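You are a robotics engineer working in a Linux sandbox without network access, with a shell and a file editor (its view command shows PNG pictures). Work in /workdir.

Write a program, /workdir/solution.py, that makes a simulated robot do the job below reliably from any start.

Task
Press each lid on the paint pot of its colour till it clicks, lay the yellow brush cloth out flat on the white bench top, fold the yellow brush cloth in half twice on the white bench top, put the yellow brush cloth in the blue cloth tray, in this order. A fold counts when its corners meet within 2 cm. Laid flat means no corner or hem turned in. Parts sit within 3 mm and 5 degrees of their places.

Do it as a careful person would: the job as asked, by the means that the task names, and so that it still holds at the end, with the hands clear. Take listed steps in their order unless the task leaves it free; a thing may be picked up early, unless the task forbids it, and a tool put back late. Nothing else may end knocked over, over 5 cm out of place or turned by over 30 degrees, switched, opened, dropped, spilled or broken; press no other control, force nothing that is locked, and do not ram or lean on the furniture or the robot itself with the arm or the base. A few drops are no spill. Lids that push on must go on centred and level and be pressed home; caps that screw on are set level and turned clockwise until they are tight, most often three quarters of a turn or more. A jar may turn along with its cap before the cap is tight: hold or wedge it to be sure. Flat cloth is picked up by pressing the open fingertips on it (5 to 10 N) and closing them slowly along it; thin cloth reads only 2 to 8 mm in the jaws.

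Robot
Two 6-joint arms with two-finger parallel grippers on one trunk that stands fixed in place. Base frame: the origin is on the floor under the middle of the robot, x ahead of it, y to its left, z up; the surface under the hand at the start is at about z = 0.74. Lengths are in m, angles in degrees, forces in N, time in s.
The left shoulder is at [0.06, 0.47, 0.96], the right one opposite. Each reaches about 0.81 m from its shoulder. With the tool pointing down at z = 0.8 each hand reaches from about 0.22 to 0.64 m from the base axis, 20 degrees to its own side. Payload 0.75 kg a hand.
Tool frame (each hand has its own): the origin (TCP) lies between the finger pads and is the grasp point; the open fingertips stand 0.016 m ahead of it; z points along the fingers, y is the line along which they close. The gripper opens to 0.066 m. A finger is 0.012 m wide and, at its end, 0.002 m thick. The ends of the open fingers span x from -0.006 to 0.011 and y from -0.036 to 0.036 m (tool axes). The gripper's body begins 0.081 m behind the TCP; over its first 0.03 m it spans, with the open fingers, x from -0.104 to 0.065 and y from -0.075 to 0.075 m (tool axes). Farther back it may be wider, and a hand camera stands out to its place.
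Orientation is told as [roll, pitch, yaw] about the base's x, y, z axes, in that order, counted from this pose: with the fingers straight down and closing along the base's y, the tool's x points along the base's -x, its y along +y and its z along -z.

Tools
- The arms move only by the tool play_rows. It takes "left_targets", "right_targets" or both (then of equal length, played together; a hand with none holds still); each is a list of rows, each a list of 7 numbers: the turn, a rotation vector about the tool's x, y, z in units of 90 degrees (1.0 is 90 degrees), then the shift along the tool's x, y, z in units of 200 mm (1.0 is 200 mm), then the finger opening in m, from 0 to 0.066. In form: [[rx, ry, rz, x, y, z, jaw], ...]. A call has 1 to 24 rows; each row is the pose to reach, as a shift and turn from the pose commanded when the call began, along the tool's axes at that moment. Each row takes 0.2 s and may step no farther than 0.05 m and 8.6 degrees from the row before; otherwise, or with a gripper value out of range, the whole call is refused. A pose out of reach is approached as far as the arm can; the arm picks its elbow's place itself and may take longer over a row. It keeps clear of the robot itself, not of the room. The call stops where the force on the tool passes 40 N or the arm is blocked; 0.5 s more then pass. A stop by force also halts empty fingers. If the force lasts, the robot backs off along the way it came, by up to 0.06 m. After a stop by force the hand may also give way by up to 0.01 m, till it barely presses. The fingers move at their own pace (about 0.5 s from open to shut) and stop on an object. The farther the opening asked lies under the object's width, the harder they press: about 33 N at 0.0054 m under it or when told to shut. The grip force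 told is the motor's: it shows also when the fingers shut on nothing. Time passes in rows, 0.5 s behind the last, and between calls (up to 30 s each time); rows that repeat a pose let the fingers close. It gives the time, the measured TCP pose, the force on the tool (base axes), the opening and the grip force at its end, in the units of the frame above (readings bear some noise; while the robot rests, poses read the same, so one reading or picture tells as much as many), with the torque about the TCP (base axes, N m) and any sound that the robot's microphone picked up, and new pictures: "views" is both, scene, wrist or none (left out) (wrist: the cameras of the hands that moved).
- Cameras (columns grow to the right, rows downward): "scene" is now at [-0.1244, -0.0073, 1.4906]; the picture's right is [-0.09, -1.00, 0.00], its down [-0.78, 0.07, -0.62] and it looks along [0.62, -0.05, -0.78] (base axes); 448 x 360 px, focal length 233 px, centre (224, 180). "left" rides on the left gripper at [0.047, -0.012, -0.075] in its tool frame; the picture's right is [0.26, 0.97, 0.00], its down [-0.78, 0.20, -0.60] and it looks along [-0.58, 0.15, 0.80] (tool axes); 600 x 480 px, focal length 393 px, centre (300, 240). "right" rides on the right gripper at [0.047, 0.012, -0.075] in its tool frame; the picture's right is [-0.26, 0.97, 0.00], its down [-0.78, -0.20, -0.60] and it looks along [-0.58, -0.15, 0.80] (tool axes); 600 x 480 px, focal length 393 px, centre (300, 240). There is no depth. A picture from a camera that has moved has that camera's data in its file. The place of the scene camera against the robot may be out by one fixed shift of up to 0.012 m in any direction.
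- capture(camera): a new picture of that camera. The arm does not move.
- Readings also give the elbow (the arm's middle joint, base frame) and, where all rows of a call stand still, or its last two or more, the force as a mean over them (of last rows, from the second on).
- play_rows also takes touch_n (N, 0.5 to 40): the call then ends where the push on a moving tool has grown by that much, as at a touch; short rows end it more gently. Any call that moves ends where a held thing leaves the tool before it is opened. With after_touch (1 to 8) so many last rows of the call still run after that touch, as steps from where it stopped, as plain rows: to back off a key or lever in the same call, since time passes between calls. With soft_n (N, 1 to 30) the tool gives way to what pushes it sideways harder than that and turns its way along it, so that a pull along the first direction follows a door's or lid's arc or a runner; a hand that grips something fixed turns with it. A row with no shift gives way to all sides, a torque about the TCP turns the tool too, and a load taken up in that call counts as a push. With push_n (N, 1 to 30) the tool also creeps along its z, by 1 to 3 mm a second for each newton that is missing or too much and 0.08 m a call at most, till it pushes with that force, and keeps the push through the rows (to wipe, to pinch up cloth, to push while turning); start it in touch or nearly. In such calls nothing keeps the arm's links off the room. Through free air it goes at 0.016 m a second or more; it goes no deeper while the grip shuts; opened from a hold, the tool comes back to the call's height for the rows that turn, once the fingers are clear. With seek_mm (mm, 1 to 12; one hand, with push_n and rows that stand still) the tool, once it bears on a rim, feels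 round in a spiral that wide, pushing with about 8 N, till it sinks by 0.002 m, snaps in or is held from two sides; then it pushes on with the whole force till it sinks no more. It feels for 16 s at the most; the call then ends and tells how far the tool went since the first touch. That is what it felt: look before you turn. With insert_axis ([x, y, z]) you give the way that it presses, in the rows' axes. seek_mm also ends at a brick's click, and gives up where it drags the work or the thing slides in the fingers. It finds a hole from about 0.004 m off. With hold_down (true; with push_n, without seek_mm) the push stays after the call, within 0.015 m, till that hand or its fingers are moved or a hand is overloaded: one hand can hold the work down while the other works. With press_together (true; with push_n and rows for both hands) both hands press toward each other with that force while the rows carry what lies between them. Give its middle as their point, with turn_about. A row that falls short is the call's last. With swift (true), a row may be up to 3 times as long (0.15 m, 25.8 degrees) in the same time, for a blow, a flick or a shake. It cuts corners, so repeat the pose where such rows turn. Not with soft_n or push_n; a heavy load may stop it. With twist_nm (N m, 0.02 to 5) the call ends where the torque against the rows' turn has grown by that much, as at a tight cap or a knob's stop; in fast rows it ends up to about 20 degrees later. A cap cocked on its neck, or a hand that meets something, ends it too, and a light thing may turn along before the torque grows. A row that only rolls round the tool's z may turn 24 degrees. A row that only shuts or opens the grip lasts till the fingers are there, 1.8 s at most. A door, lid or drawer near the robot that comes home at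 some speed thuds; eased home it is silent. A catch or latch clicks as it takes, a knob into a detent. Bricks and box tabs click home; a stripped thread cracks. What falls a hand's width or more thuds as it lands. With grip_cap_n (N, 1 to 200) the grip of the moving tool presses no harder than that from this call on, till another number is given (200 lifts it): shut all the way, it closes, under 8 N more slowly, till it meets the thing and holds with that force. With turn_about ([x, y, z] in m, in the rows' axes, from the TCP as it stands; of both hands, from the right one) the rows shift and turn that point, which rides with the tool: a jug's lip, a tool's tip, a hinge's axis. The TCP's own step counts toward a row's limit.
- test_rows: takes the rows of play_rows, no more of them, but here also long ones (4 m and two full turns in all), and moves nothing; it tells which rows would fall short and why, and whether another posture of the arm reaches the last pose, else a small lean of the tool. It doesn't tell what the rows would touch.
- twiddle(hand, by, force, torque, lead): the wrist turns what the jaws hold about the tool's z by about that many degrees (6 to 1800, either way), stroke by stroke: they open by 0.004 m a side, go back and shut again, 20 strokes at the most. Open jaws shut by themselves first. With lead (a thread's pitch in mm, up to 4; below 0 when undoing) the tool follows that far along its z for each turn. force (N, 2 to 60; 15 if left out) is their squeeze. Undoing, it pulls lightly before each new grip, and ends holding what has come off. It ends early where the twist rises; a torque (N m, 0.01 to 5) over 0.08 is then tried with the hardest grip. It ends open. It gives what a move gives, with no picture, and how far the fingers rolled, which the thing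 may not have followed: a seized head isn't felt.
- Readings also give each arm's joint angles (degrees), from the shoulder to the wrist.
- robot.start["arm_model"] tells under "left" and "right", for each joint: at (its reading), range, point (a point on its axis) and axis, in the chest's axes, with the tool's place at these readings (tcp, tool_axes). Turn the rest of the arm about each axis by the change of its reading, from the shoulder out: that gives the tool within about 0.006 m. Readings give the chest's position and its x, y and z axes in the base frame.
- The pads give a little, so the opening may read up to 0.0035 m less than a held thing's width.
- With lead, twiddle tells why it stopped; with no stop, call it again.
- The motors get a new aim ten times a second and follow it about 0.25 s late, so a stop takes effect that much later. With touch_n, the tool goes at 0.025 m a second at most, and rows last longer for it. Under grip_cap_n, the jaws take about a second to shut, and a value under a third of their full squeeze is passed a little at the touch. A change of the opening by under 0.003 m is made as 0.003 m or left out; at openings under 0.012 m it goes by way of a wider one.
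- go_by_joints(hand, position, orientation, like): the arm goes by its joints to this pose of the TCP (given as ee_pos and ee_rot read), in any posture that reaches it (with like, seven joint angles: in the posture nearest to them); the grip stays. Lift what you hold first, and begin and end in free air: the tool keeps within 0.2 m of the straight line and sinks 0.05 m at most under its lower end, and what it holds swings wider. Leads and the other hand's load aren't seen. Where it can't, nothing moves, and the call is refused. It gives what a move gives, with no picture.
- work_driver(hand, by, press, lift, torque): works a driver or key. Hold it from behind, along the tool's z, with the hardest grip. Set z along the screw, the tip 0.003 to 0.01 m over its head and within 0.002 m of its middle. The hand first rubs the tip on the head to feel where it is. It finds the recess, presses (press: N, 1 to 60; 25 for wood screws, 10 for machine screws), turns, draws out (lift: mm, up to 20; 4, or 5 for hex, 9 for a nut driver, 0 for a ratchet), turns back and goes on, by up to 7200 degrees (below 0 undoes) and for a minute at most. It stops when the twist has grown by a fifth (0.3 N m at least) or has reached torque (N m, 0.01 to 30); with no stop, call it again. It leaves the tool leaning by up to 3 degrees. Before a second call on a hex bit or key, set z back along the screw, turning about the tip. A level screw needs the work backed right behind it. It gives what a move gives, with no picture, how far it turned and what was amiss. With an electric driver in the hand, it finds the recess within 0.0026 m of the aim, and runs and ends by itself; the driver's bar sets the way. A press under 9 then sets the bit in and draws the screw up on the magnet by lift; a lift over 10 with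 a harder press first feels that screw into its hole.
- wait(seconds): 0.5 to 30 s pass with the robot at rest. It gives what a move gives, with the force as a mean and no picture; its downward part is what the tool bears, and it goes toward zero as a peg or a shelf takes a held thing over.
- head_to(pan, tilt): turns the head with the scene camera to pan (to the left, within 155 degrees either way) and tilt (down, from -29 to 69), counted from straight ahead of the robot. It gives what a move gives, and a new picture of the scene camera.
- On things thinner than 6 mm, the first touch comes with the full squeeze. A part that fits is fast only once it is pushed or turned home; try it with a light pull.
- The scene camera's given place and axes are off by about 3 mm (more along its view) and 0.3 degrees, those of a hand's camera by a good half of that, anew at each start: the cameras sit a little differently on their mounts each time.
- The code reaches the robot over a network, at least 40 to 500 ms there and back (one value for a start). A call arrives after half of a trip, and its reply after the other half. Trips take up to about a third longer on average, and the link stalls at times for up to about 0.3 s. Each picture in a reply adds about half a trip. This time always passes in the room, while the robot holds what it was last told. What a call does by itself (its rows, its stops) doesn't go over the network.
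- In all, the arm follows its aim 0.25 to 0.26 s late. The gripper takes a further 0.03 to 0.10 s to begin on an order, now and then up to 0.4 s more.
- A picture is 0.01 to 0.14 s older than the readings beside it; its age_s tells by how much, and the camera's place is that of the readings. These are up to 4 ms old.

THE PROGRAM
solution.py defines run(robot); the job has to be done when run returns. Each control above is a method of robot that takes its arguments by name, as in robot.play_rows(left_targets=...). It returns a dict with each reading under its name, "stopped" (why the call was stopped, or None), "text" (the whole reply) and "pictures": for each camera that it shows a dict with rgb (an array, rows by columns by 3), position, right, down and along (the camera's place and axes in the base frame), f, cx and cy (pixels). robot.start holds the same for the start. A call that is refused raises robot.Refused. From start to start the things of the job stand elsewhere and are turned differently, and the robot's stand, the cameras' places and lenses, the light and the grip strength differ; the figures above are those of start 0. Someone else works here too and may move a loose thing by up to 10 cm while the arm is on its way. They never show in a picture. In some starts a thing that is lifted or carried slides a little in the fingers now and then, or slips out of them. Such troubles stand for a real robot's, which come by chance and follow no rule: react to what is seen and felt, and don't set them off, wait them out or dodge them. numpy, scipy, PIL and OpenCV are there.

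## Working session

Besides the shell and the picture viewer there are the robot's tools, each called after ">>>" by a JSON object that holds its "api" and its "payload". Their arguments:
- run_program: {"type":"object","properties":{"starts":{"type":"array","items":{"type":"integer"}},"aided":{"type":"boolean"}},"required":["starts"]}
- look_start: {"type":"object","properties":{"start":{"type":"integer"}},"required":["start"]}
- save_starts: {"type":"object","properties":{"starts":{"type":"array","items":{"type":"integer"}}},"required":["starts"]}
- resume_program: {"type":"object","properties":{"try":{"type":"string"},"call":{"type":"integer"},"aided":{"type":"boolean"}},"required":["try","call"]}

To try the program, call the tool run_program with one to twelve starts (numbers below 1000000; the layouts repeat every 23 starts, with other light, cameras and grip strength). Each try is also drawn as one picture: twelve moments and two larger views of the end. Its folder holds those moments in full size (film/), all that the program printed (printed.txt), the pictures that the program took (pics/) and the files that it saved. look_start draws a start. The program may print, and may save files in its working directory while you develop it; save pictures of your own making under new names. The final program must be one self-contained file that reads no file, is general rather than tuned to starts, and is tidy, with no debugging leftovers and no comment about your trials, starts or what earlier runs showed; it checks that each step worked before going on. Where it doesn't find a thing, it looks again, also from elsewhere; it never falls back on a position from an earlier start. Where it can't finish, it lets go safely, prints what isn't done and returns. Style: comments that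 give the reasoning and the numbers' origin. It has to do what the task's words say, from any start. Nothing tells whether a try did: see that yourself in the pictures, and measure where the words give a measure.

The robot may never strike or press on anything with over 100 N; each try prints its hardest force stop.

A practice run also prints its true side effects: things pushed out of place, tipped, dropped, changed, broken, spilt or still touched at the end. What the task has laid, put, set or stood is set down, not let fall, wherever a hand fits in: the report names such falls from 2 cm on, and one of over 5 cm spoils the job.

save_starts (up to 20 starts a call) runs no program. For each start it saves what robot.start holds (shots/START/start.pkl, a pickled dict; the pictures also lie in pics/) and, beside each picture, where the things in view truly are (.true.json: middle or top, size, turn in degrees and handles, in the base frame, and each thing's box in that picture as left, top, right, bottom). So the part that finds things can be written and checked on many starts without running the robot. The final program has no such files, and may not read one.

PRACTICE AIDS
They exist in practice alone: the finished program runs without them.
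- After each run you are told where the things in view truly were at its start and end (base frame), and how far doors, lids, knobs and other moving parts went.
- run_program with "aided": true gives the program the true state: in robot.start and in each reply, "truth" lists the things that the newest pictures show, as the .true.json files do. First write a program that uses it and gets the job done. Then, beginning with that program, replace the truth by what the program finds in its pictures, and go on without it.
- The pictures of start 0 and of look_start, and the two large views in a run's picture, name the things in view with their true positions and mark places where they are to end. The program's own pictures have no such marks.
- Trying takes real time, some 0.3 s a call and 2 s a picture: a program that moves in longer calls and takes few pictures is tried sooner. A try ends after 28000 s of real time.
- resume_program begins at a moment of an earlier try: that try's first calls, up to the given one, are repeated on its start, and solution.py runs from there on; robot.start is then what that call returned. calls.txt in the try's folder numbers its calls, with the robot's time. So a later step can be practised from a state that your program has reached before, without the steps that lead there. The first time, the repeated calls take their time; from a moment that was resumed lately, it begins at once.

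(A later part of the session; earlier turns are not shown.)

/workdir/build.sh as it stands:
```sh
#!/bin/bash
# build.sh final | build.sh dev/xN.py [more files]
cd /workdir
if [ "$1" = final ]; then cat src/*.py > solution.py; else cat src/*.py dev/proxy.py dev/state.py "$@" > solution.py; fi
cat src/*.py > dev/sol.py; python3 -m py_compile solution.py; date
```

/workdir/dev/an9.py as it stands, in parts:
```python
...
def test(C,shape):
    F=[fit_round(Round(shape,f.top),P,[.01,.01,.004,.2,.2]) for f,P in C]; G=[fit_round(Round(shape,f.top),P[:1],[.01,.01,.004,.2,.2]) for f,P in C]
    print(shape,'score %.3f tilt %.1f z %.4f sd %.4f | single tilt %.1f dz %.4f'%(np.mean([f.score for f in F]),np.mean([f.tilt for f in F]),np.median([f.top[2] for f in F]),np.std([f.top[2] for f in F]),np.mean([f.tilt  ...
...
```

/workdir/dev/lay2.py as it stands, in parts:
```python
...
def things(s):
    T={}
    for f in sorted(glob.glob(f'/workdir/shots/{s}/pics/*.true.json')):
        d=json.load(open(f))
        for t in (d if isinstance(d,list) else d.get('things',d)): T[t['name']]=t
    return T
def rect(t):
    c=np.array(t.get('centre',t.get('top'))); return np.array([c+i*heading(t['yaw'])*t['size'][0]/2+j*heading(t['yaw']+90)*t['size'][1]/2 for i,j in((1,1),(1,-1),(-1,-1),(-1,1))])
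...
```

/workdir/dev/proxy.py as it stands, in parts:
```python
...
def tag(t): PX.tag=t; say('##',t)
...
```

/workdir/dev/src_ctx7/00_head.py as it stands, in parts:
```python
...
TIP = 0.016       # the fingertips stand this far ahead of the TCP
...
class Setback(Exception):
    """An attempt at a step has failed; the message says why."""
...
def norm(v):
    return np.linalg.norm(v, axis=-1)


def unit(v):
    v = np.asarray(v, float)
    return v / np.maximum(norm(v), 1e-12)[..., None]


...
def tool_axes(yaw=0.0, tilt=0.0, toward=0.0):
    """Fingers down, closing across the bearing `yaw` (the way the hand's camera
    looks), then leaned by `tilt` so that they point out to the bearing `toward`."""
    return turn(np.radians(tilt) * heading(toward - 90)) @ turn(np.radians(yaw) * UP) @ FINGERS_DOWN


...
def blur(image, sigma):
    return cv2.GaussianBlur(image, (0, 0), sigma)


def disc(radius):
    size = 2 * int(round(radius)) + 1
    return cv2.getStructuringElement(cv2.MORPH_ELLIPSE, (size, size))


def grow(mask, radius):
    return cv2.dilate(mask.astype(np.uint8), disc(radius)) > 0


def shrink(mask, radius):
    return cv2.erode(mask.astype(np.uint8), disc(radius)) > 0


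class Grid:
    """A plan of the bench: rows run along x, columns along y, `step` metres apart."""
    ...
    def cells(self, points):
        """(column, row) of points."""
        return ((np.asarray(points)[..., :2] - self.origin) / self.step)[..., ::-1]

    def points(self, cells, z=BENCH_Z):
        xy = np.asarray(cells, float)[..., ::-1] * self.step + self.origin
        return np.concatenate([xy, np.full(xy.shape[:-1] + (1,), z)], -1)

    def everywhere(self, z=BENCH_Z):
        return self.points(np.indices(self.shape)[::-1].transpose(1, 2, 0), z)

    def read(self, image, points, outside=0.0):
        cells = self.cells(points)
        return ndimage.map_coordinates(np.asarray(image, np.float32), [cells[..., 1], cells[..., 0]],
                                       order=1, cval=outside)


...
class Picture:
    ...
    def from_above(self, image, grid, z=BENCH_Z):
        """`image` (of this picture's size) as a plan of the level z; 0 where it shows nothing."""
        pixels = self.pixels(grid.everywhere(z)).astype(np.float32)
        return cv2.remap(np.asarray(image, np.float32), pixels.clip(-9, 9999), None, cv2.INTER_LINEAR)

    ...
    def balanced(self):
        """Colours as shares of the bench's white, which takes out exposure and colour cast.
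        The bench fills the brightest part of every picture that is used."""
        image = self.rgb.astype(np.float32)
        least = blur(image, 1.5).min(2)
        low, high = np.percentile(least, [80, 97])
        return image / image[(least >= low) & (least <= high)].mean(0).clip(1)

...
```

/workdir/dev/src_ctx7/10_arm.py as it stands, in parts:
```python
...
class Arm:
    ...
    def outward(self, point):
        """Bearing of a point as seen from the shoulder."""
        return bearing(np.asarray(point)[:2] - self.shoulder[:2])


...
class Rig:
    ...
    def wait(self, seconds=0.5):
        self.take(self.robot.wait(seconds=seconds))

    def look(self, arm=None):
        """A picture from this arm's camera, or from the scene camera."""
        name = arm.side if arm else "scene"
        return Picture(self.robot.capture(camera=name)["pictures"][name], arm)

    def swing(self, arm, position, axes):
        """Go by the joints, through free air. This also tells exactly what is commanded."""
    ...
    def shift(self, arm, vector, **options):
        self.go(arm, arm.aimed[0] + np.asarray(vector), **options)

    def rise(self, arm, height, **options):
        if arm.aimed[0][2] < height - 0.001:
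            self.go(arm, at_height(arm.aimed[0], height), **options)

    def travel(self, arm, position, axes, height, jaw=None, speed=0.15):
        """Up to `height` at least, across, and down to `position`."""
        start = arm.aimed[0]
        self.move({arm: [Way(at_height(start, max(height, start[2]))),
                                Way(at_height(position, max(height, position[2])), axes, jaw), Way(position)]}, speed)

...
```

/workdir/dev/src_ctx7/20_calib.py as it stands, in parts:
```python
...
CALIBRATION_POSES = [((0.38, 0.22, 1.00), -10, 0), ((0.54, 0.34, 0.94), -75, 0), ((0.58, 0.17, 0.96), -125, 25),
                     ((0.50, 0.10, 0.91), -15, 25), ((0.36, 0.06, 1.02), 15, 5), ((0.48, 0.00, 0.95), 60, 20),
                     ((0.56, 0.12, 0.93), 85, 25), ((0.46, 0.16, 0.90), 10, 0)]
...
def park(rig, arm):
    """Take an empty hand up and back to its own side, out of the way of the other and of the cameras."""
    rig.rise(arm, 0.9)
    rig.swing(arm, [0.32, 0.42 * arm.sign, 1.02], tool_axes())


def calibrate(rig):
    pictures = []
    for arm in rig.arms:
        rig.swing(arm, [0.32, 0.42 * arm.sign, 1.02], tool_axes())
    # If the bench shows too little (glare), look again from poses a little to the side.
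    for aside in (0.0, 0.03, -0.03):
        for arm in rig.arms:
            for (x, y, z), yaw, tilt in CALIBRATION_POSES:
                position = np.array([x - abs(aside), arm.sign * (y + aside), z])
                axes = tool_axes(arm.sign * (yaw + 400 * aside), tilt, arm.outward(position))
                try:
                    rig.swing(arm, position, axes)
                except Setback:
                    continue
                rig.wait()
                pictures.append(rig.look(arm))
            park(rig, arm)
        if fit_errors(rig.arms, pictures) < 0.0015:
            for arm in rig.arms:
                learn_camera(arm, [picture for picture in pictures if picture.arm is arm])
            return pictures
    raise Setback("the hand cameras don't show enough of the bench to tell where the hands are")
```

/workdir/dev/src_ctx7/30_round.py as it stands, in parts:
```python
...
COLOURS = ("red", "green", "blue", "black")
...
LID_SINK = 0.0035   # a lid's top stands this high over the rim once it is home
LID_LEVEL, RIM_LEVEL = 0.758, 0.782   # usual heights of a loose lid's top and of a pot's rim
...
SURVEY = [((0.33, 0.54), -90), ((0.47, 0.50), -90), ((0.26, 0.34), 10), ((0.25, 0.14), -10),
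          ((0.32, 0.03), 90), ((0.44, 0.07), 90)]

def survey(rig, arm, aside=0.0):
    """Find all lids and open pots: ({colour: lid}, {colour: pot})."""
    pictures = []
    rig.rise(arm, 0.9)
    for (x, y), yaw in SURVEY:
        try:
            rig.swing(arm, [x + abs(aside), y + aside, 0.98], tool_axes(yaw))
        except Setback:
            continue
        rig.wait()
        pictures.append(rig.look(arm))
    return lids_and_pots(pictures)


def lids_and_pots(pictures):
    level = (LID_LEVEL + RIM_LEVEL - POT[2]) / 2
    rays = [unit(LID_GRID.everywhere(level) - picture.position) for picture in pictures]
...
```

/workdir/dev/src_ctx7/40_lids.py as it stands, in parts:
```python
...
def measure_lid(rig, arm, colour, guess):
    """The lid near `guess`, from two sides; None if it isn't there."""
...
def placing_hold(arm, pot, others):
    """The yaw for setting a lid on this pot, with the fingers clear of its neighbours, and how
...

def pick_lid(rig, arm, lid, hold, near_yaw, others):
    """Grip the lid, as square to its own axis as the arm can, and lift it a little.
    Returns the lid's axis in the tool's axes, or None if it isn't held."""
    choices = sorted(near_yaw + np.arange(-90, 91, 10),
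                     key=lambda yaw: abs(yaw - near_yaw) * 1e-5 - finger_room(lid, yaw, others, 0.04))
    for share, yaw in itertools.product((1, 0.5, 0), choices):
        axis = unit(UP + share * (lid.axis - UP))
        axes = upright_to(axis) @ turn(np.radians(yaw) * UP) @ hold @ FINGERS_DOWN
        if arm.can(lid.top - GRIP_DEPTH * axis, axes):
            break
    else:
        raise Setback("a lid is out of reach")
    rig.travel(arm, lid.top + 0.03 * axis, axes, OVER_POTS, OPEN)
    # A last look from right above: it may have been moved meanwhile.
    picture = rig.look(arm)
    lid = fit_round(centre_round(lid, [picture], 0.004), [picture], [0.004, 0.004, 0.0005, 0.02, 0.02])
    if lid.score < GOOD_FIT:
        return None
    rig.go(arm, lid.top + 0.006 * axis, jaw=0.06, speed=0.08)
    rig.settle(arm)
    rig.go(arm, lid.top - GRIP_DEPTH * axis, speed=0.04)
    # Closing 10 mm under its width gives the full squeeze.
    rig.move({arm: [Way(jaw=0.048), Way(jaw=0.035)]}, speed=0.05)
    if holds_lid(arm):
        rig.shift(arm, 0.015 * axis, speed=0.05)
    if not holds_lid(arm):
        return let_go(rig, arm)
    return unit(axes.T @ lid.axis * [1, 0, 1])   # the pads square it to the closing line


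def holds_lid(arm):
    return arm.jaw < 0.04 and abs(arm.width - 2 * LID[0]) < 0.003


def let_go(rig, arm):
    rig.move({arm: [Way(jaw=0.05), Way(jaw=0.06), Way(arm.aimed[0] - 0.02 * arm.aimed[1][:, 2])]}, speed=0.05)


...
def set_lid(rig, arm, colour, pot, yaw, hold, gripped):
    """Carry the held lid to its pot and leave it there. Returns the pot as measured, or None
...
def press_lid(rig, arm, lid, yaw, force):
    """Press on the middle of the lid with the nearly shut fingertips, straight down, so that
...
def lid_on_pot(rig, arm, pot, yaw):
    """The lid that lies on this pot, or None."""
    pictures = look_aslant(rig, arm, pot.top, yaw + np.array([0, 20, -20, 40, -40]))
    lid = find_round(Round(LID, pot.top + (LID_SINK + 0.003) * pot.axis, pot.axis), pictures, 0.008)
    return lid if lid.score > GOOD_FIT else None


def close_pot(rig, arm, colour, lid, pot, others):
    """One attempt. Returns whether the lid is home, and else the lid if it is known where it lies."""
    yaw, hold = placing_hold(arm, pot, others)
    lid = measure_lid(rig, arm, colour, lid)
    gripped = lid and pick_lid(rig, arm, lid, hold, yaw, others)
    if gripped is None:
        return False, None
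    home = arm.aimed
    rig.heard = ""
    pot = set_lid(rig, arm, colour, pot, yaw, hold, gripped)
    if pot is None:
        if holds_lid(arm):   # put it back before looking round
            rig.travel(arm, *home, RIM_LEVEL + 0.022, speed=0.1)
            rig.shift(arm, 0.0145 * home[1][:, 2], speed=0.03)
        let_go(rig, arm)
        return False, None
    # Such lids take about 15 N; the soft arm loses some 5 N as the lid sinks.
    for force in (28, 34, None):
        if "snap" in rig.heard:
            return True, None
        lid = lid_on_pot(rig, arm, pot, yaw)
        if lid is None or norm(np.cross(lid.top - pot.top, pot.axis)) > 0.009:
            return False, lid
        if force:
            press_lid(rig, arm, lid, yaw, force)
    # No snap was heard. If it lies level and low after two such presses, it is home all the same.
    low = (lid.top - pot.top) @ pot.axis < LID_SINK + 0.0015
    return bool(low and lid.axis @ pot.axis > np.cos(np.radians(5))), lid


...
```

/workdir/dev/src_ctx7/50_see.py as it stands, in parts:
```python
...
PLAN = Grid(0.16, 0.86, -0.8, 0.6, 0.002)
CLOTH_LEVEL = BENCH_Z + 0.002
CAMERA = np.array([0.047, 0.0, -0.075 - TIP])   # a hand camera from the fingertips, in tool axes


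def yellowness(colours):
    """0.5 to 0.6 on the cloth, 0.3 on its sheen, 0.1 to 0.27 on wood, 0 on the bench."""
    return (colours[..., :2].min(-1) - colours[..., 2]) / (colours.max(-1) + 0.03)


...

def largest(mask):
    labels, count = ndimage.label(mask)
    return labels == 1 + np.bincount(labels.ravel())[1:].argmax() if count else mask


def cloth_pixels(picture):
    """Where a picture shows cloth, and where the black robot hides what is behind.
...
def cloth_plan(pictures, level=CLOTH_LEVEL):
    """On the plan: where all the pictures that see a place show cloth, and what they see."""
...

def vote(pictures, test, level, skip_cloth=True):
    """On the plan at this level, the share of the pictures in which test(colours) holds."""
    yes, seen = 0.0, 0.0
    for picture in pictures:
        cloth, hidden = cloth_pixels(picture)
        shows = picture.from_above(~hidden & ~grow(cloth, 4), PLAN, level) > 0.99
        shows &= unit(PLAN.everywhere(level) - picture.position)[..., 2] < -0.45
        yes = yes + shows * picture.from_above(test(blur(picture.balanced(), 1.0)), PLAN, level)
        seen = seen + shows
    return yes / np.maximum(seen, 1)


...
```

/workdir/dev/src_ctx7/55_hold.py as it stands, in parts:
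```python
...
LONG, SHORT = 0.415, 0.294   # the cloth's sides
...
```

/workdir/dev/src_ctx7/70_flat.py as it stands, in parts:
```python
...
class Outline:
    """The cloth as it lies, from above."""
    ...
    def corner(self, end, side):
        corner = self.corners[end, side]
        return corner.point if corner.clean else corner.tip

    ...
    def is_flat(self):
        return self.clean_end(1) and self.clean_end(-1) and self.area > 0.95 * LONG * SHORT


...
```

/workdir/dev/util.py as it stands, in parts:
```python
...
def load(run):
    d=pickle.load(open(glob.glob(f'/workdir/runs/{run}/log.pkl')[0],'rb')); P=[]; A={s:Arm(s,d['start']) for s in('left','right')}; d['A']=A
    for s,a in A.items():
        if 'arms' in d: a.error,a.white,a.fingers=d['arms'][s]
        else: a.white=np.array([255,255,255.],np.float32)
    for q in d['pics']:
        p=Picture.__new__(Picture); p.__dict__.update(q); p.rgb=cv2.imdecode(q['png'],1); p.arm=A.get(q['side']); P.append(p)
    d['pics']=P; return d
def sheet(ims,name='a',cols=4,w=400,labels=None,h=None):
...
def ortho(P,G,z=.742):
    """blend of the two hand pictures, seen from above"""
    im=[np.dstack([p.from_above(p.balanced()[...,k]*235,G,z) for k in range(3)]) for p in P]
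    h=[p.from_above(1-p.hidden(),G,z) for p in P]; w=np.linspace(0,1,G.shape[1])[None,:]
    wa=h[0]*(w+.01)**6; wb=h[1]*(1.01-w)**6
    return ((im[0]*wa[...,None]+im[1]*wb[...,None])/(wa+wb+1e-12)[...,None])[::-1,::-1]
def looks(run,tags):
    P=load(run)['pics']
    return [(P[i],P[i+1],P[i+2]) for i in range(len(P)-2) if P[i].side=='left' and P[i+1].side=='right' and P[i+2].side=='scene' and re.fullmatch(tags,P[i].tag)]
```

View /workdir/dev/a.png

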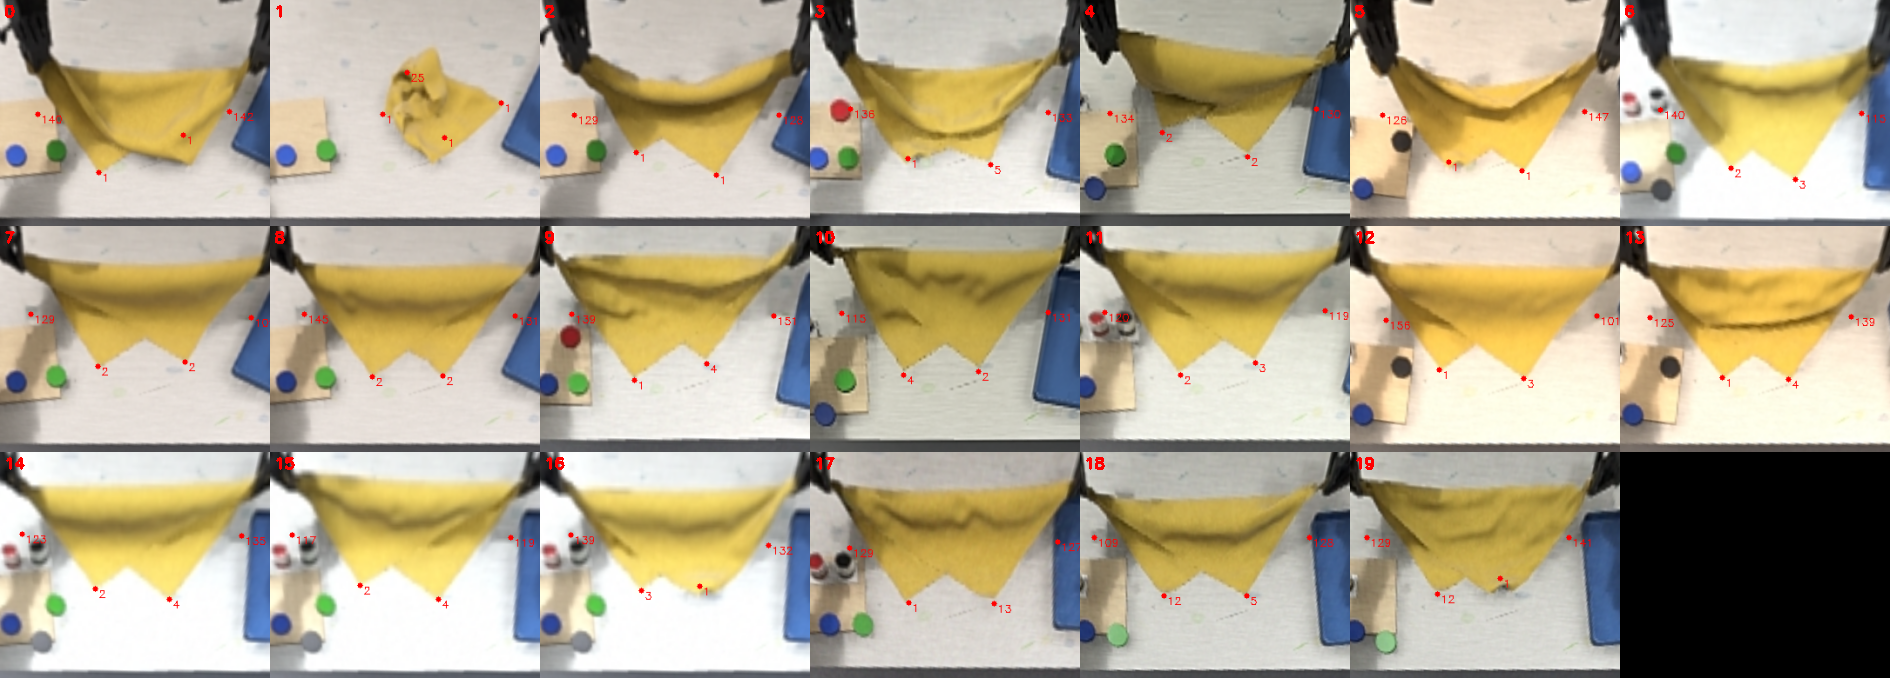

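```bash
cd /workdir; python3 - <<'E'
import re
def sub(f,a,b):
    s=open(f).read(); assert s.count(a)==1,(f,a,s.count(a)); open(f,'w').write(s.replace(a,b))
f='src/30_round.py'
sub(f,'''def survey(rig, arm, aside=0.0):
    """Find all lids and open pots: ({colour: lid}, {colour: pot})."""
    pictures = []
    rig.rise(arm, 0.9)
    for (x, y), yaw in SURVEY:
        try:
            rig.swing(arm, [x + abs(aside), y + aside, 0.98], tool_axes(yaw))
        except Setback:
            continue
        rig.wait()
        pictures.append(rig.look(arm))
    return lids_and_pots(pictures)


def lids_and_pots(pictures):
''','''def survey(rig, aside=0.0):
    """Pictures of the bench's left part, where the board with the lids and pots is."""
    return look_from(rig, rig.left, [([x + abs(aside), y + aside, 0.98], tool_axes(yaw)) for (x, y), yaw in SURVEY])


def lids_and_pots(pictures):
    """All lids and open pots that show: ({colour: lid}, {colour: pot})."""
''')
f='src/20_calib.py'
sub(f,'''def calibrate(rig):
    pictures = []
    for arm in rig.arms:
        rig.swing(arm, [0.32, 0.42 * arm.sign, 1.02], tool_axes())
''','''def look_from(rig, arm, poses):
    """Pictures from those of the poses that the hand can get to."""
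    pictures = []
    rig.rise(arm, 0.9)
    for pose in poses:
        try:
            rig.swing(arm, *pose)
        except Setback:
            continue
        rig.wait()
        pictures.append(rig.look(arm))
    return pictures


def calibrate(rig):
    pictures = []
    for arm in rig.arms:
        park(rig, arm)
''')
sub(f,'''            for (x, y, z), yaw, tilt in CALIBRATION_POSES:
                position = np.array([x - abs(aside), arm.sign * (y + aside), z])
                axes = tool_axes(arm.sign * (yaw + 400 * aside), tilt, arm.outward(position))
                try:
                    rig.swing(arm, position, axes)
                except Setback:
                    continue
                rig.wait()
                pictures.append(rig.look(arm))
            park(rig, arm)
''','''            for (x, y, z), yaw, tilt in CALIBRATION_POSES:
                position = np.array([x - abs(aside), arm.sign * (y + aside), z])
                axes = tool_axes(arm.sign * (yaw + 400 * aside), tilt, arm.outward(position))
                pictures += look_from(rig, arm, [(position, axes)])
            park(rig, arm)
''')
sub(f,"            return pictures\n    raise Setback(\"the hand cameras","            return\n    raise Setback(\"the hand cameras")
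f='src/40_lids.py'
sub(f,'''def pick_lid(rig, arm, lid, hold, near_yaw, others):
    """Grip the lid, as square to its own axis as the arm can, and lift it a little.
    Returns the lid's axis in the tool's axes, or None if it isn't held."""''','''def grip_lid(rig, arm, lid, hold, near_yaw, others, lift):
    """Grip the lid, as square to its own axis as the arm can, and lift it by `lift`.
    Returns the lid's axis in the tool's axes, or None if it isn't held."""''')
sub(f,"rig.shift(arm, 0.015 * axis, speed=0.05)","rig.shift(arm, lift * axis, speed=0.05)")
s=open(f).read(); i=s.index('def close_pot(')
s=s[:i]+'''def close_pot(rig, arm, colour, lid, pots, others):
    """One attempt; the pot's place is brought up to date. Returns whether the lid is home,
    and else the lid if it is known where it lies."""
    yaw, hold = placing_hold(arm, pots[colour], others)
    lid = measure_lid(rig, arm, colour, lid)
    gripped = lid and grip_lid(rig, arm, lid, hold, yaw, others, 0.015)
    if gripped is None:
        return False, None
    home = arm.aimed
    rig.heard = ""
    try:
        pot = set_lid(rig, arm, colour, pots[colour], yaw, hold, gripped)
    except Setback:
        pot = None
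    if pot is None:
        if holds_lid(arm):   # put it back before looking round
            rig.travel(arm, *home, RIM_LEVEL + 0.022, speed=0.1)
            rig.shift(arm, 0.0145 * home[1][:, 2], speed=0.03)
        let_go(rig, arm)
        return False, None
    pots[colour] = pot
    # Such lids take about 15 N; the soft arm loses some 5 N as the lid sinks.
    for force in (28, 34, None):
        if "snap" in rig.heard:
            return True, None
        lid = lid_on_pot(rig, arm, pot, yaw)
        if lid is None or norm(np.cross(lid.top - pot.top, pot.axis)) > 0.009:
            return False, lid
        if force:
            press_lid(rig, arm, lid, yaw, force)
    # No snap was heard. If it lies level and low after two such presses, it is home all the same.
    low = (lid.top - pot.top) @ pot.axis < LID_SINK + 0.0015
    return bool(low and lid.axis @ pot.axis > np.cos(np.radians(5))), lid


def close_pots(rig, lids, pots):
    arm = rig.left
    for colour in COLOURS:
        for attempt in range(6):
            if colour in lids and colour in pots:
                others = [*lids.values(), *pots.values()]
                try:
                    done, lid = close_pot(rig, arm, colour, lids.pop(colour), pots, others)
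                except Setback:
                    done, lid = False, let_go(rig, arm)
                if done:
                    break
                if lid is not None:
                    lids[colour] = lid
                    continue
            lids, found = lids_and_pots(survey(rig, (0.0, -0.06, 0.04)[attempt % 3]))
            pots.update({name: pot for name, pot in found.items() if COLOURS.index(name) >= COLOURS.index(colour)})
        else:
            raise Setback(f"the {colour} lid isn't on its pot")
    park(rig, arm)
'''
open(f,'w').write(s)

f='src/50_see.py'
s=open(f).read(); i=s.index('def vote(')
s=s[:i]+'''def box_in(pictures, test, level, within):
    """Corners of the rectangle round the largest patch, between these two y, whose colour passes
    `test` in any of the pictures (glare may bleach it in the others); None if there is none."""
    places = PLAN.everywhere(level)
    mask = np.zeros(PLAN.shape, bool)
    for picture in pictures:
        cloth, hidden = cloth_pixels(picture)
        passes = test(blur(picture.balanced(), 1.0)) & ~hidden & ~grow(cloth, 4)
        mask |= (picture.from_above(passes, PLAN, level) > 0.5) & (unit(places - picture.position)[..., 2] < -0.45)
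    mask &= (places[..., 1] > within[0]) & (places[..., 1] < within[1])
    patch = largest(grow(shrink(mask, 5), 5))   # drops paint marks and the like
    if patch.sum() * PLAN.step ** 2 < 0.005:
        return None
    return PLAN.points(cv2.boxPoints(cv2.minAreaRect(np.argwhere(patch)[:, ::-1].astype(np.float32))))


def has_size(corners, size, tolerance):
    return corners is not None and max(abs(np.sort(norm(np.diff(corners[:3], axis=0))) - size)) < tolerance
'''
s=s.replace("CAMERA = np.array([0.047, 0.0, -0.075 - TIP])   # a hand camera from the fingertips, in tool axes\n","")
open(f,'w').write(s)
E
./build.sh final; cd dev; cat > tb.py <<'E'
from util import *
from lay2 import things,rect
ims=[]
for r in sorted(glob.glob('/workdir/runs/01[124]_*')):
    r=r.split('/')[-1]; d=load(r); P=[p for p in d['pics'] if p.side=='left']
    P=P[8:14]; s=int(r.split('start')[1])
    b=rect(things(s)['paint pot board']); out=[]
    for thr in(.05,.065,.08):
        c=box_in(P,lambda k:yellowness(k)>thr,.749,(-.1,.55))
        out.append('none' if c is None else '%.0f %s'%((c[:,1].min()-b[:,1].min())*1000,(np.sort(norm(np.diff(c[:3],axis=0)))*1000).round()))
    print(r,len(P),P[0].tag,out)
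E
python3 tb.py
```

```text
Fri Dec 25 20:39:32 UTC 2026
011_start0 6 red ['-36 [172. 298.]', '-34 [171. 297.]', '-32 [170. 294.]']
011_start10 6 red ['-27 [173. 292.]', '-25 [172. 289.]', '-0 [170. 264.]']
011_start13 6 red ['-18 [172. 283.]', '-18 [172. 283.]', '-18 [171. 282.]']
011_start14 6 red ['-4 [160. 170.]', '2 [154. 170.]', '2 [154. 170.]']
011_start15 6 red ['-4 [172. 263.]', '-4 [171. 263.]', '-4 [171. 263.]']
011_start16 6 red ['-4 [173. 282.]', '-2 [172. 278.]', '-2 [172. 275.]']
011_start2 6 red ['-5 [172. 265.]', '-4 [172. 263.]', '-3 [171. 263.]']
011_start20 6 red ['-36 [123. 300.]', '-34 [123. 298.]', '-5 [123. 269.]']
011_start21 6 red ['-25 [171. 291.]', '-25 [171. 291.]', '-25 [170. 291.]']
011_start22 6 red ['-31 [169. 295.]', '-29 [168. 294.]', '-29 [168. 293.]']
011_start3 6 red ['-3 [200. 264.]', '-1 [200. 263.]', '-0 [199. 263.]']
011_start8 6 red ['-17 [170. 288.]', '-23 [170. 287.]', '-21 [170. 285.]']
012_start0 6 survey ['-51 [196. 498.]', '-30 [173. 293.]', '-18 [173. 281.]']
012_start15 6 survey ['-6 [174. 269.]', '-6 [174. 268.]', '-6 [172. 267.]']
012_start2 6 survey ['-7 [173. 269.]', '-7 [173. 268.]', '-6 [173. 268.]']
012_start22 6 survey ['-30 [173. 295.]', '-30 [173. 293.]', '-27 [172. 291.]']
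012_start3 6 survey ['-3 [200. 270.]', '-2 [198. 268.]', '3 [192. 272.]']
012_start8 6 survey ['-21 [174. 288.]', '-15 [172. 288.]', '-13 [172. 286.]']
014_start0 6 survey ['-51 [194. 498.]', '-30 [173. 293.]', '-4 [172. 267.]']
014_start15 6 survey ['-8 [173. 269.]', '-6 [173. 267.]', '-4 [172. 266.]']
014_start2 6 survey ['-7 [174. 268.]', '-7 [173. 268.]', '-7 [172. 268.]']
014_start22 6 survey ['-31 [173. 294.]', '-30 [172. 294.]', '-20 [171. 285.]']
014_start8 6 survey ['-22 [173. 290.]', '-15 [172. 288.]', '-21 [171. 288.]']
```

```bash
cd /workdir/dev; cat > tb2.py <<'E'
from util import *
from lay2 import things,rect
ims=[];lab=[]
for r in ['012_start0','012_start22','011_start21','011_start20']:
    d=load(r); P=[p for p in d['pics'] if p.side=='left'][8:14]
    b=rect(things(int(r.split('start')[1]))['paint pot board'])
    for p in P:
        im=np.dstack([p.from_above(p.balanced()[...,k]*220,PLAN,.749) for k in range(3)])
        cloth,hidden=cloth_pixels(p); m=p.from_above((yellowness(blur(p.balanced(),1.))>.065)&~hidden&~grow(cloth,4),PLAN,.749)>.5
        im[m&~shrink(m,1)]=(255,0,255); im=np.ascontiguousarray(im.clip(0,255).astype(np.uint8)); cv2.polylines(im,[PLAN.cells(b).astype(np.int32)],True,(0,255,0),1)
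        ims.append(im[20:220,370:650][::-1,::-1]); lab.append(r)
sheet(ims,'a',6,310,lab)
E
python3 tb2.py
```

```text
(no output)
```

View /workdir/dev/a.png

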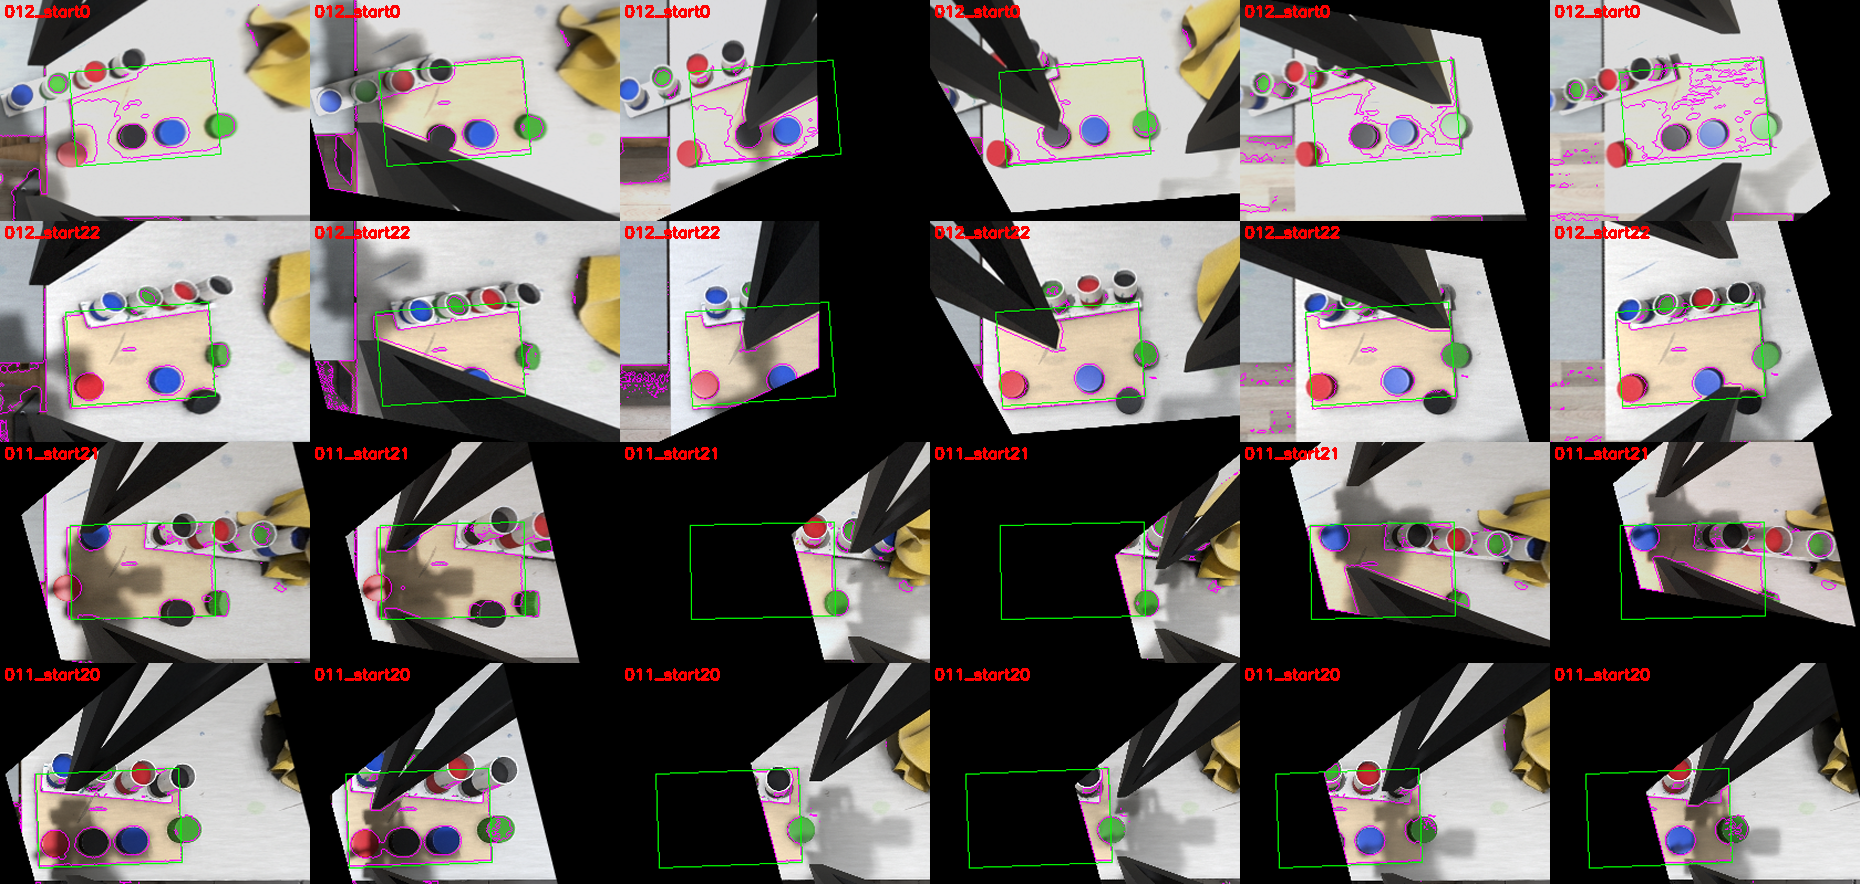

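```bash
cd /workdir; python3 - <<'E'
f='src/50_see.py'; s=open(f).read()
i=s.index('def yellowness'); j=s.index('def largest')
s=s[:i]+'''def is_wood(colours):
    """Blue lies 0.11 to 0.27 under red and green on the board and 0.03 at most on the bench;
    unlike on a green lid, red is about as strong as green."""
    red, green, blue = colours.transpose(2, 0, 1)
    return (np.minimum(red, green) - blue > 0.065 * (red + 0.03)) & (red > 0.9 * green)


def is_blue(colours):
    """Blue leads red by 0.25 of its own strength or more on the tray, and by 0.05 at most on the bench."""
    return colours[..., 2] - colours[..., 0] > 0.17 * (colours.max(-1) + 0.08)


'''+s[j:]
open(f,'w').write(s)
E
./build.sh final; cd dev; cat > tb.py <<'E'
from util import *
from lay2 import things,rect
for r in sorted(glob.glob('/workdir/runs/01[124]_*')):
    r=r.split('/')[-1]; d=load(r); P=[p for p in d['pics'] if p.side=='left'][8:14]; s=int(r.split('start')[1])
    b=rect(things(s)['paint pot board'])
    c=box_in(P,is_wood,.749,(-.1,.55)); print(r,'none' if c is None else '%.0f %s'%((c[:,1].min()-b[:,1].min())*1000,(np.sort(norm(np.diff(c[:3],axis=0)))*1000).round()),end=' | ')
E
python3 tb.py; echo; cat > tc.py <<'E'
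from util import *
ims=[];lab=[]
def outl(l):
    mask,seen=cloth_plan(l[:2]); return Outline(mask|(cloth_plan([l[2]])[0]&~seen))
for r in sorted(glob.glob('/workdir/runs/02[45]_*')):
    r=r.split('/')[-1]
    for l in looks(r,'.*'):
        t=l[2].truth.get('yellow brush cloth')
        if not t or 'own_corners' not in t or l[0].tag in('hung','hanging'): continue
        try: o=outl(l)
        except Setback: continue
        own=np.array(t['own_corners']); dg=[norm(own[0]-own[2]),norm(own[1]-own[3])]
        if t['lies_open']>.8:
            print(r[1:],l[0].n,l[0].tag[:7],'open %.2f'%t['lies_open'],'dg %d %d'%(dg[0]*1000,dg[1]*1000),'area %.2f'%(o.area/LONG/SHORT),'flat' if o.is_flat() else '-',' '.join('%d/%.1f/%.0f'%(c.angle,c.rough*1000,c.cut*1000) for c in o.corners.values()),'w',[int(1000*norm(o.corner(e,1)-o.corner(e,-1))) for e in(-1,1)],'l',[int(1000*norm(o.corner(1,e)-o.corner(-1,e))) for e in(-1,1)])
E
python3 tc.py
```

```text
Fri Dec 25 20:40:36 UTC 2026
011_start0 -1 [171. 263.] | 011_start10 1 [170. 262.] | 011_start13 3 [172. 262.] | 011_start14 2 [154. 170.] | 011_start15 -4 [171. 263.] | 011_start16 -2 [172. 264.] | 011_start2 -4 [172. 263.] | 011_start20 -7 [123. 270.] | 011_start21 3 [171. 262.] | 011_start22 -1 [170. 262.] | 011_start3 -4 [172. 263.] | 011_start8 2 [170. 263.] | 012_start0 -4 [173. 267.] | 012_start15 -6 [174. 268.] | 012_start2 -7 [173. 268.] | 012_start22 -4 [173. 267.] | 012_start3 -3 [173. 268.] | 012_start8 -2 [173. 269.] | 014_start0 -4 [173. 267.] | 014_start15 -6 [173. 267.] | 014_start2 -7 [173. 268.] | 014_start22 -4 [172. 267.] | 014_start8 -2 [172. 269.] | 
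24_start14 119 relay2 open 0.99 dg 507 495 area 0.99 - 80/0.9/5 92/0.9/4 86/1.1/5 90/1.9/10 w [287, 303] l [414, 415]
24_start14 140 relay3 open 0.93 dg 472 486 area 0.92 - 106/2.4/4 81/0.7/3 91/1.6/8 90/1.8/10 w [253, 295] l [404, 386]
24_start14 226 unfold open 0.87 dg 430 435 area 0.87 - 90/0.9/2 88/1.1/2 53/1.7/13 60/2.6/17 w [294, 320] l [359, 362]
24_start14 246 relay0 open 0.88 dg 451 432 area 0.88 - 89/1.1/10 91/0.7/3 99/1.0/2 89/1.0/7 w [289, 291] l [360, 363]
24_start14 274 iron open 1.00 dg 498 507 area 1.00 flat 92/1.0/3 95/1.0/0 99/1.4/2 91/1.1/8 w [288, 289] l [413, 414]
24_start15 86 unfold open 0.91 dg 394 496 area 0.93 - 87/0.8/2 86/1.1/4 87/1.9/8 112/1.4/8 w [297, 298] l [348, 415]
24_start15 106 relay0 open 0.98 dg 504 491 area 0.96 - 84/2.3/6 89/2.2/2 97/1.0/2 92/0.9/2 w [278, 289] l [408, 403]
24_start15 134 iron open 1.00 dg 506 506 area 1.00 flat 85/1.1/6 92/1.4/2 93/1.5/3 90/0.7/3 w [298, 286] l [416, 414]
24_start15 342 unfold open 0.87 dg 462 394 area 0.88 - 91/0.9/2 90/0.8/1 74/1.8/10 76/3.6/8 w [290, 334] l [326, 388]
24_start16 83 unfold open 0.81 dg 367 426 area 0.81 - 87/0.7/3 79/5.5/4 59/1.2/9 60/1.2/7 w [265, 335] l [341, 351]
24_start16 253 unfold open 0.83 dg 458 376 area 0.83 - 90/1.0/4 92/0.9/2 47/2.2/15 98/1.5/7 w [293, 314] l [326, 363]
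24_start16 275 relay3 open 0.86 dg 442 436 area 0.85 - 112/2.0/3 102/9.1/21 77/0.9/3 70/0.7/5 w [244, 310] l [358, 394]
24_start2 178 unfold open 0.97 dg 501 479 area 0.97 - 90/0.4/0 85/0.8/5 58/1.2/19 86/1.2/5 w [293, 311] l [412, 388]
24_start2 199 relay1 open 1.00 dg 448 490 area 0.98 - 95/0.8/0 128/3.6/9 91/0.6/0 79/1.4/4 w [270, 303] l [381, 413]
24_start2 234 iron open 1.00 dg 509 492 area 1.01 flat 96/1.0/4 95/0.9/4 88/1.0/1 80/1.4/4 w [289, 304] l [411, 414]
24_start22 94 unfold open 0.87 dg 408 408 area 0.87 - 88/0.6/1 89/0.9/2 75/2.1/2 92/2.0/8 w [294, 310] l [362, 354]
24_start22 115 relay0 open 0.97 dg 499 480 area 0.96 - 78/2.4/9 82/1.9/8 85/0.6/7 89/0.9/2 w [298, 290] l [401, 403]
24_start22 144 iron open 0.99 dg 507 508 area 1.00 flat 85/1.1/6 93/0.6/2 87/0.8/5 85/0.8/5 w [298, 293] l [416, 415]
24_start5 244 unfold open 0.87 dg 410 428 area 0.86 - 88/0.8/2 90/1.0/2 66/2.1/8 89/1.0/5 w [292, 299] l [359, 363]
24_start5 263 relay0 open 0.89 dg 470 461 area 0.87 - 92/1.9/8 101/2.9/4 87/1.0/2 88/0.8/2 w [273, 282] l [350, 393]
24_start5 274 drop open 0.89 dg 470 461 area 0.87 - 88/2.3/7 99/2.5/4 83/0.8/2 88/0.7/4 w [281, 285] l [349, 388]
24_start5 285 drop open 0.89 dg 470 461 area 0.87 - 87/2.2/7 102/2.6/5 84/1.1/2 88/0.9/3 w [279, 284] l [350, 388]
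24_start5 296 drop open 0.89 dg 470 461 area 0.87 - 89/2.2/4 103/3.2/5 86/1.0/1 87/0.8/4 w [278, 283] l [351, 389]
24_start5 307 drop open 0.89 dg 470 461 area 0.87 - 89/1.9/7 100/3.1/4 87/1.0/2 89/0.8/2 w [277, 282] l [349, 394]
24_start5 318 drop open 0.89 dg 470 461 area 0.87 - 89/2.0/7 103/3.4/6 87/0.9/3 88/0.7/3 w [278, 282] l [350, 388]
24_start9 154 relay2 open 0.91 dg 506 416 area 0.90 - 99/0.9/3 66/1.1/9 92/1.0/2 90/2.2/4 w [290, 297] l [410, 349]
25_start16 140 unfold open 0.92 dg 455 476 area 0.92 - 140/10.9/50 73/1.5/5 90/0.8/3 89/0.6/4 w [332, 294] l [376, 370]
25_start16 157 iron open 1.00 dg 506 507 area 1.00 - 81/2.3/9 95/0.9/1 87/0.8/3 94/0.9/6 w [286, 290] l [412, 414]
25_start5 135 unfold open 0.95 dg 469 482 area 0.93 - 61/1.1/7 96/0.8/3 89/0.8/2 83/0.9/5 w [315, 295] l [379, 415]
25_start5 153 iron open 1.00 dg 505 506 area 0.99 flat 96/1.5/3 91/0.9/4 88/0.7/4 85/1.0/5 w [287, 294] l [412, 415]
```

```bash
cd /workdir/dev; cat > tc2.py <<'E'
from util import *
ims=[];lab=[]
def outl(l):
    mask,seen=cloth_plan(l[:2]); return Outline(mask|(cloth_plan([l[2]])[0]&~seen))
def sharp(o):
    kernel=disc(0.024/PLAN.step).astype(np.float32)
    share=np.where(o.mask,cv2.filter2D(o.mask.astype(np.float32),-1,kernel/kernel.sum()),1)
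    cells=np.argwhere((share==ndimage.minimum_filter(share,25))&(share<.38))
    out=[]
    for c in sorted(cells,key=lambda c:share[tuple(c)]):
        tip=PLAN.points(c[::-1]); out.append((tip,unit(o.points[norm(o.points-tip)<.05].mean(0)-tip),share[tuple(c)]))
    return out
last=None
for r in sorted(glob.glob('/workdir/runs/02[45]_*')):
    r=r.split('/')[-1]
    for l in looks(r,'start|drop|unfold'):
        t=l[2].truth.get('yellow brush cloth')
        if not t or 'own_corners' not in t or t['lies_open']>.6: continue
        own=np.array(t['own_corners'])
        if last is not None and abs(own-last).max()<.005: continue
        last=own
        try: o=outl(l)
        except Setback: continue
        m=np.array(t['centre']); h=.18
        G=Grid(m[0]-h,m[0]+h,m[1]-h,m[1]+h,h/120); im=np.ascontiguousarray(np.clip(ortho(l[:2],G),0,255).astype(np.uint8))
        px=lambda c:tuple((np.array(G.shape[::-1])-1-G.cells(c)).astype(int).tolist())
        for c in own: cv2.circle(im,px(c),3,(255,0,0),-1)
        for k,(tip,inw,s) in enumerate(sharp(o)[:2]):
            cv2.line(im,px(tip+.004*inw),px(tip+.07*inw),(0,0,255) if k==0 else(0,160,0),2); cv2.putText(im,'%.0f'%(s*100),px(tip-.015*inw),0,.4,(0,0,255),1)
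        ims.append(im); lab.append(r[1:3]+r[9:]+l[0].tag)
print(len(ims)); sheet(ims[:32],'a',8,240,lab)
E
python3 tc2.py
```

```text
39
```

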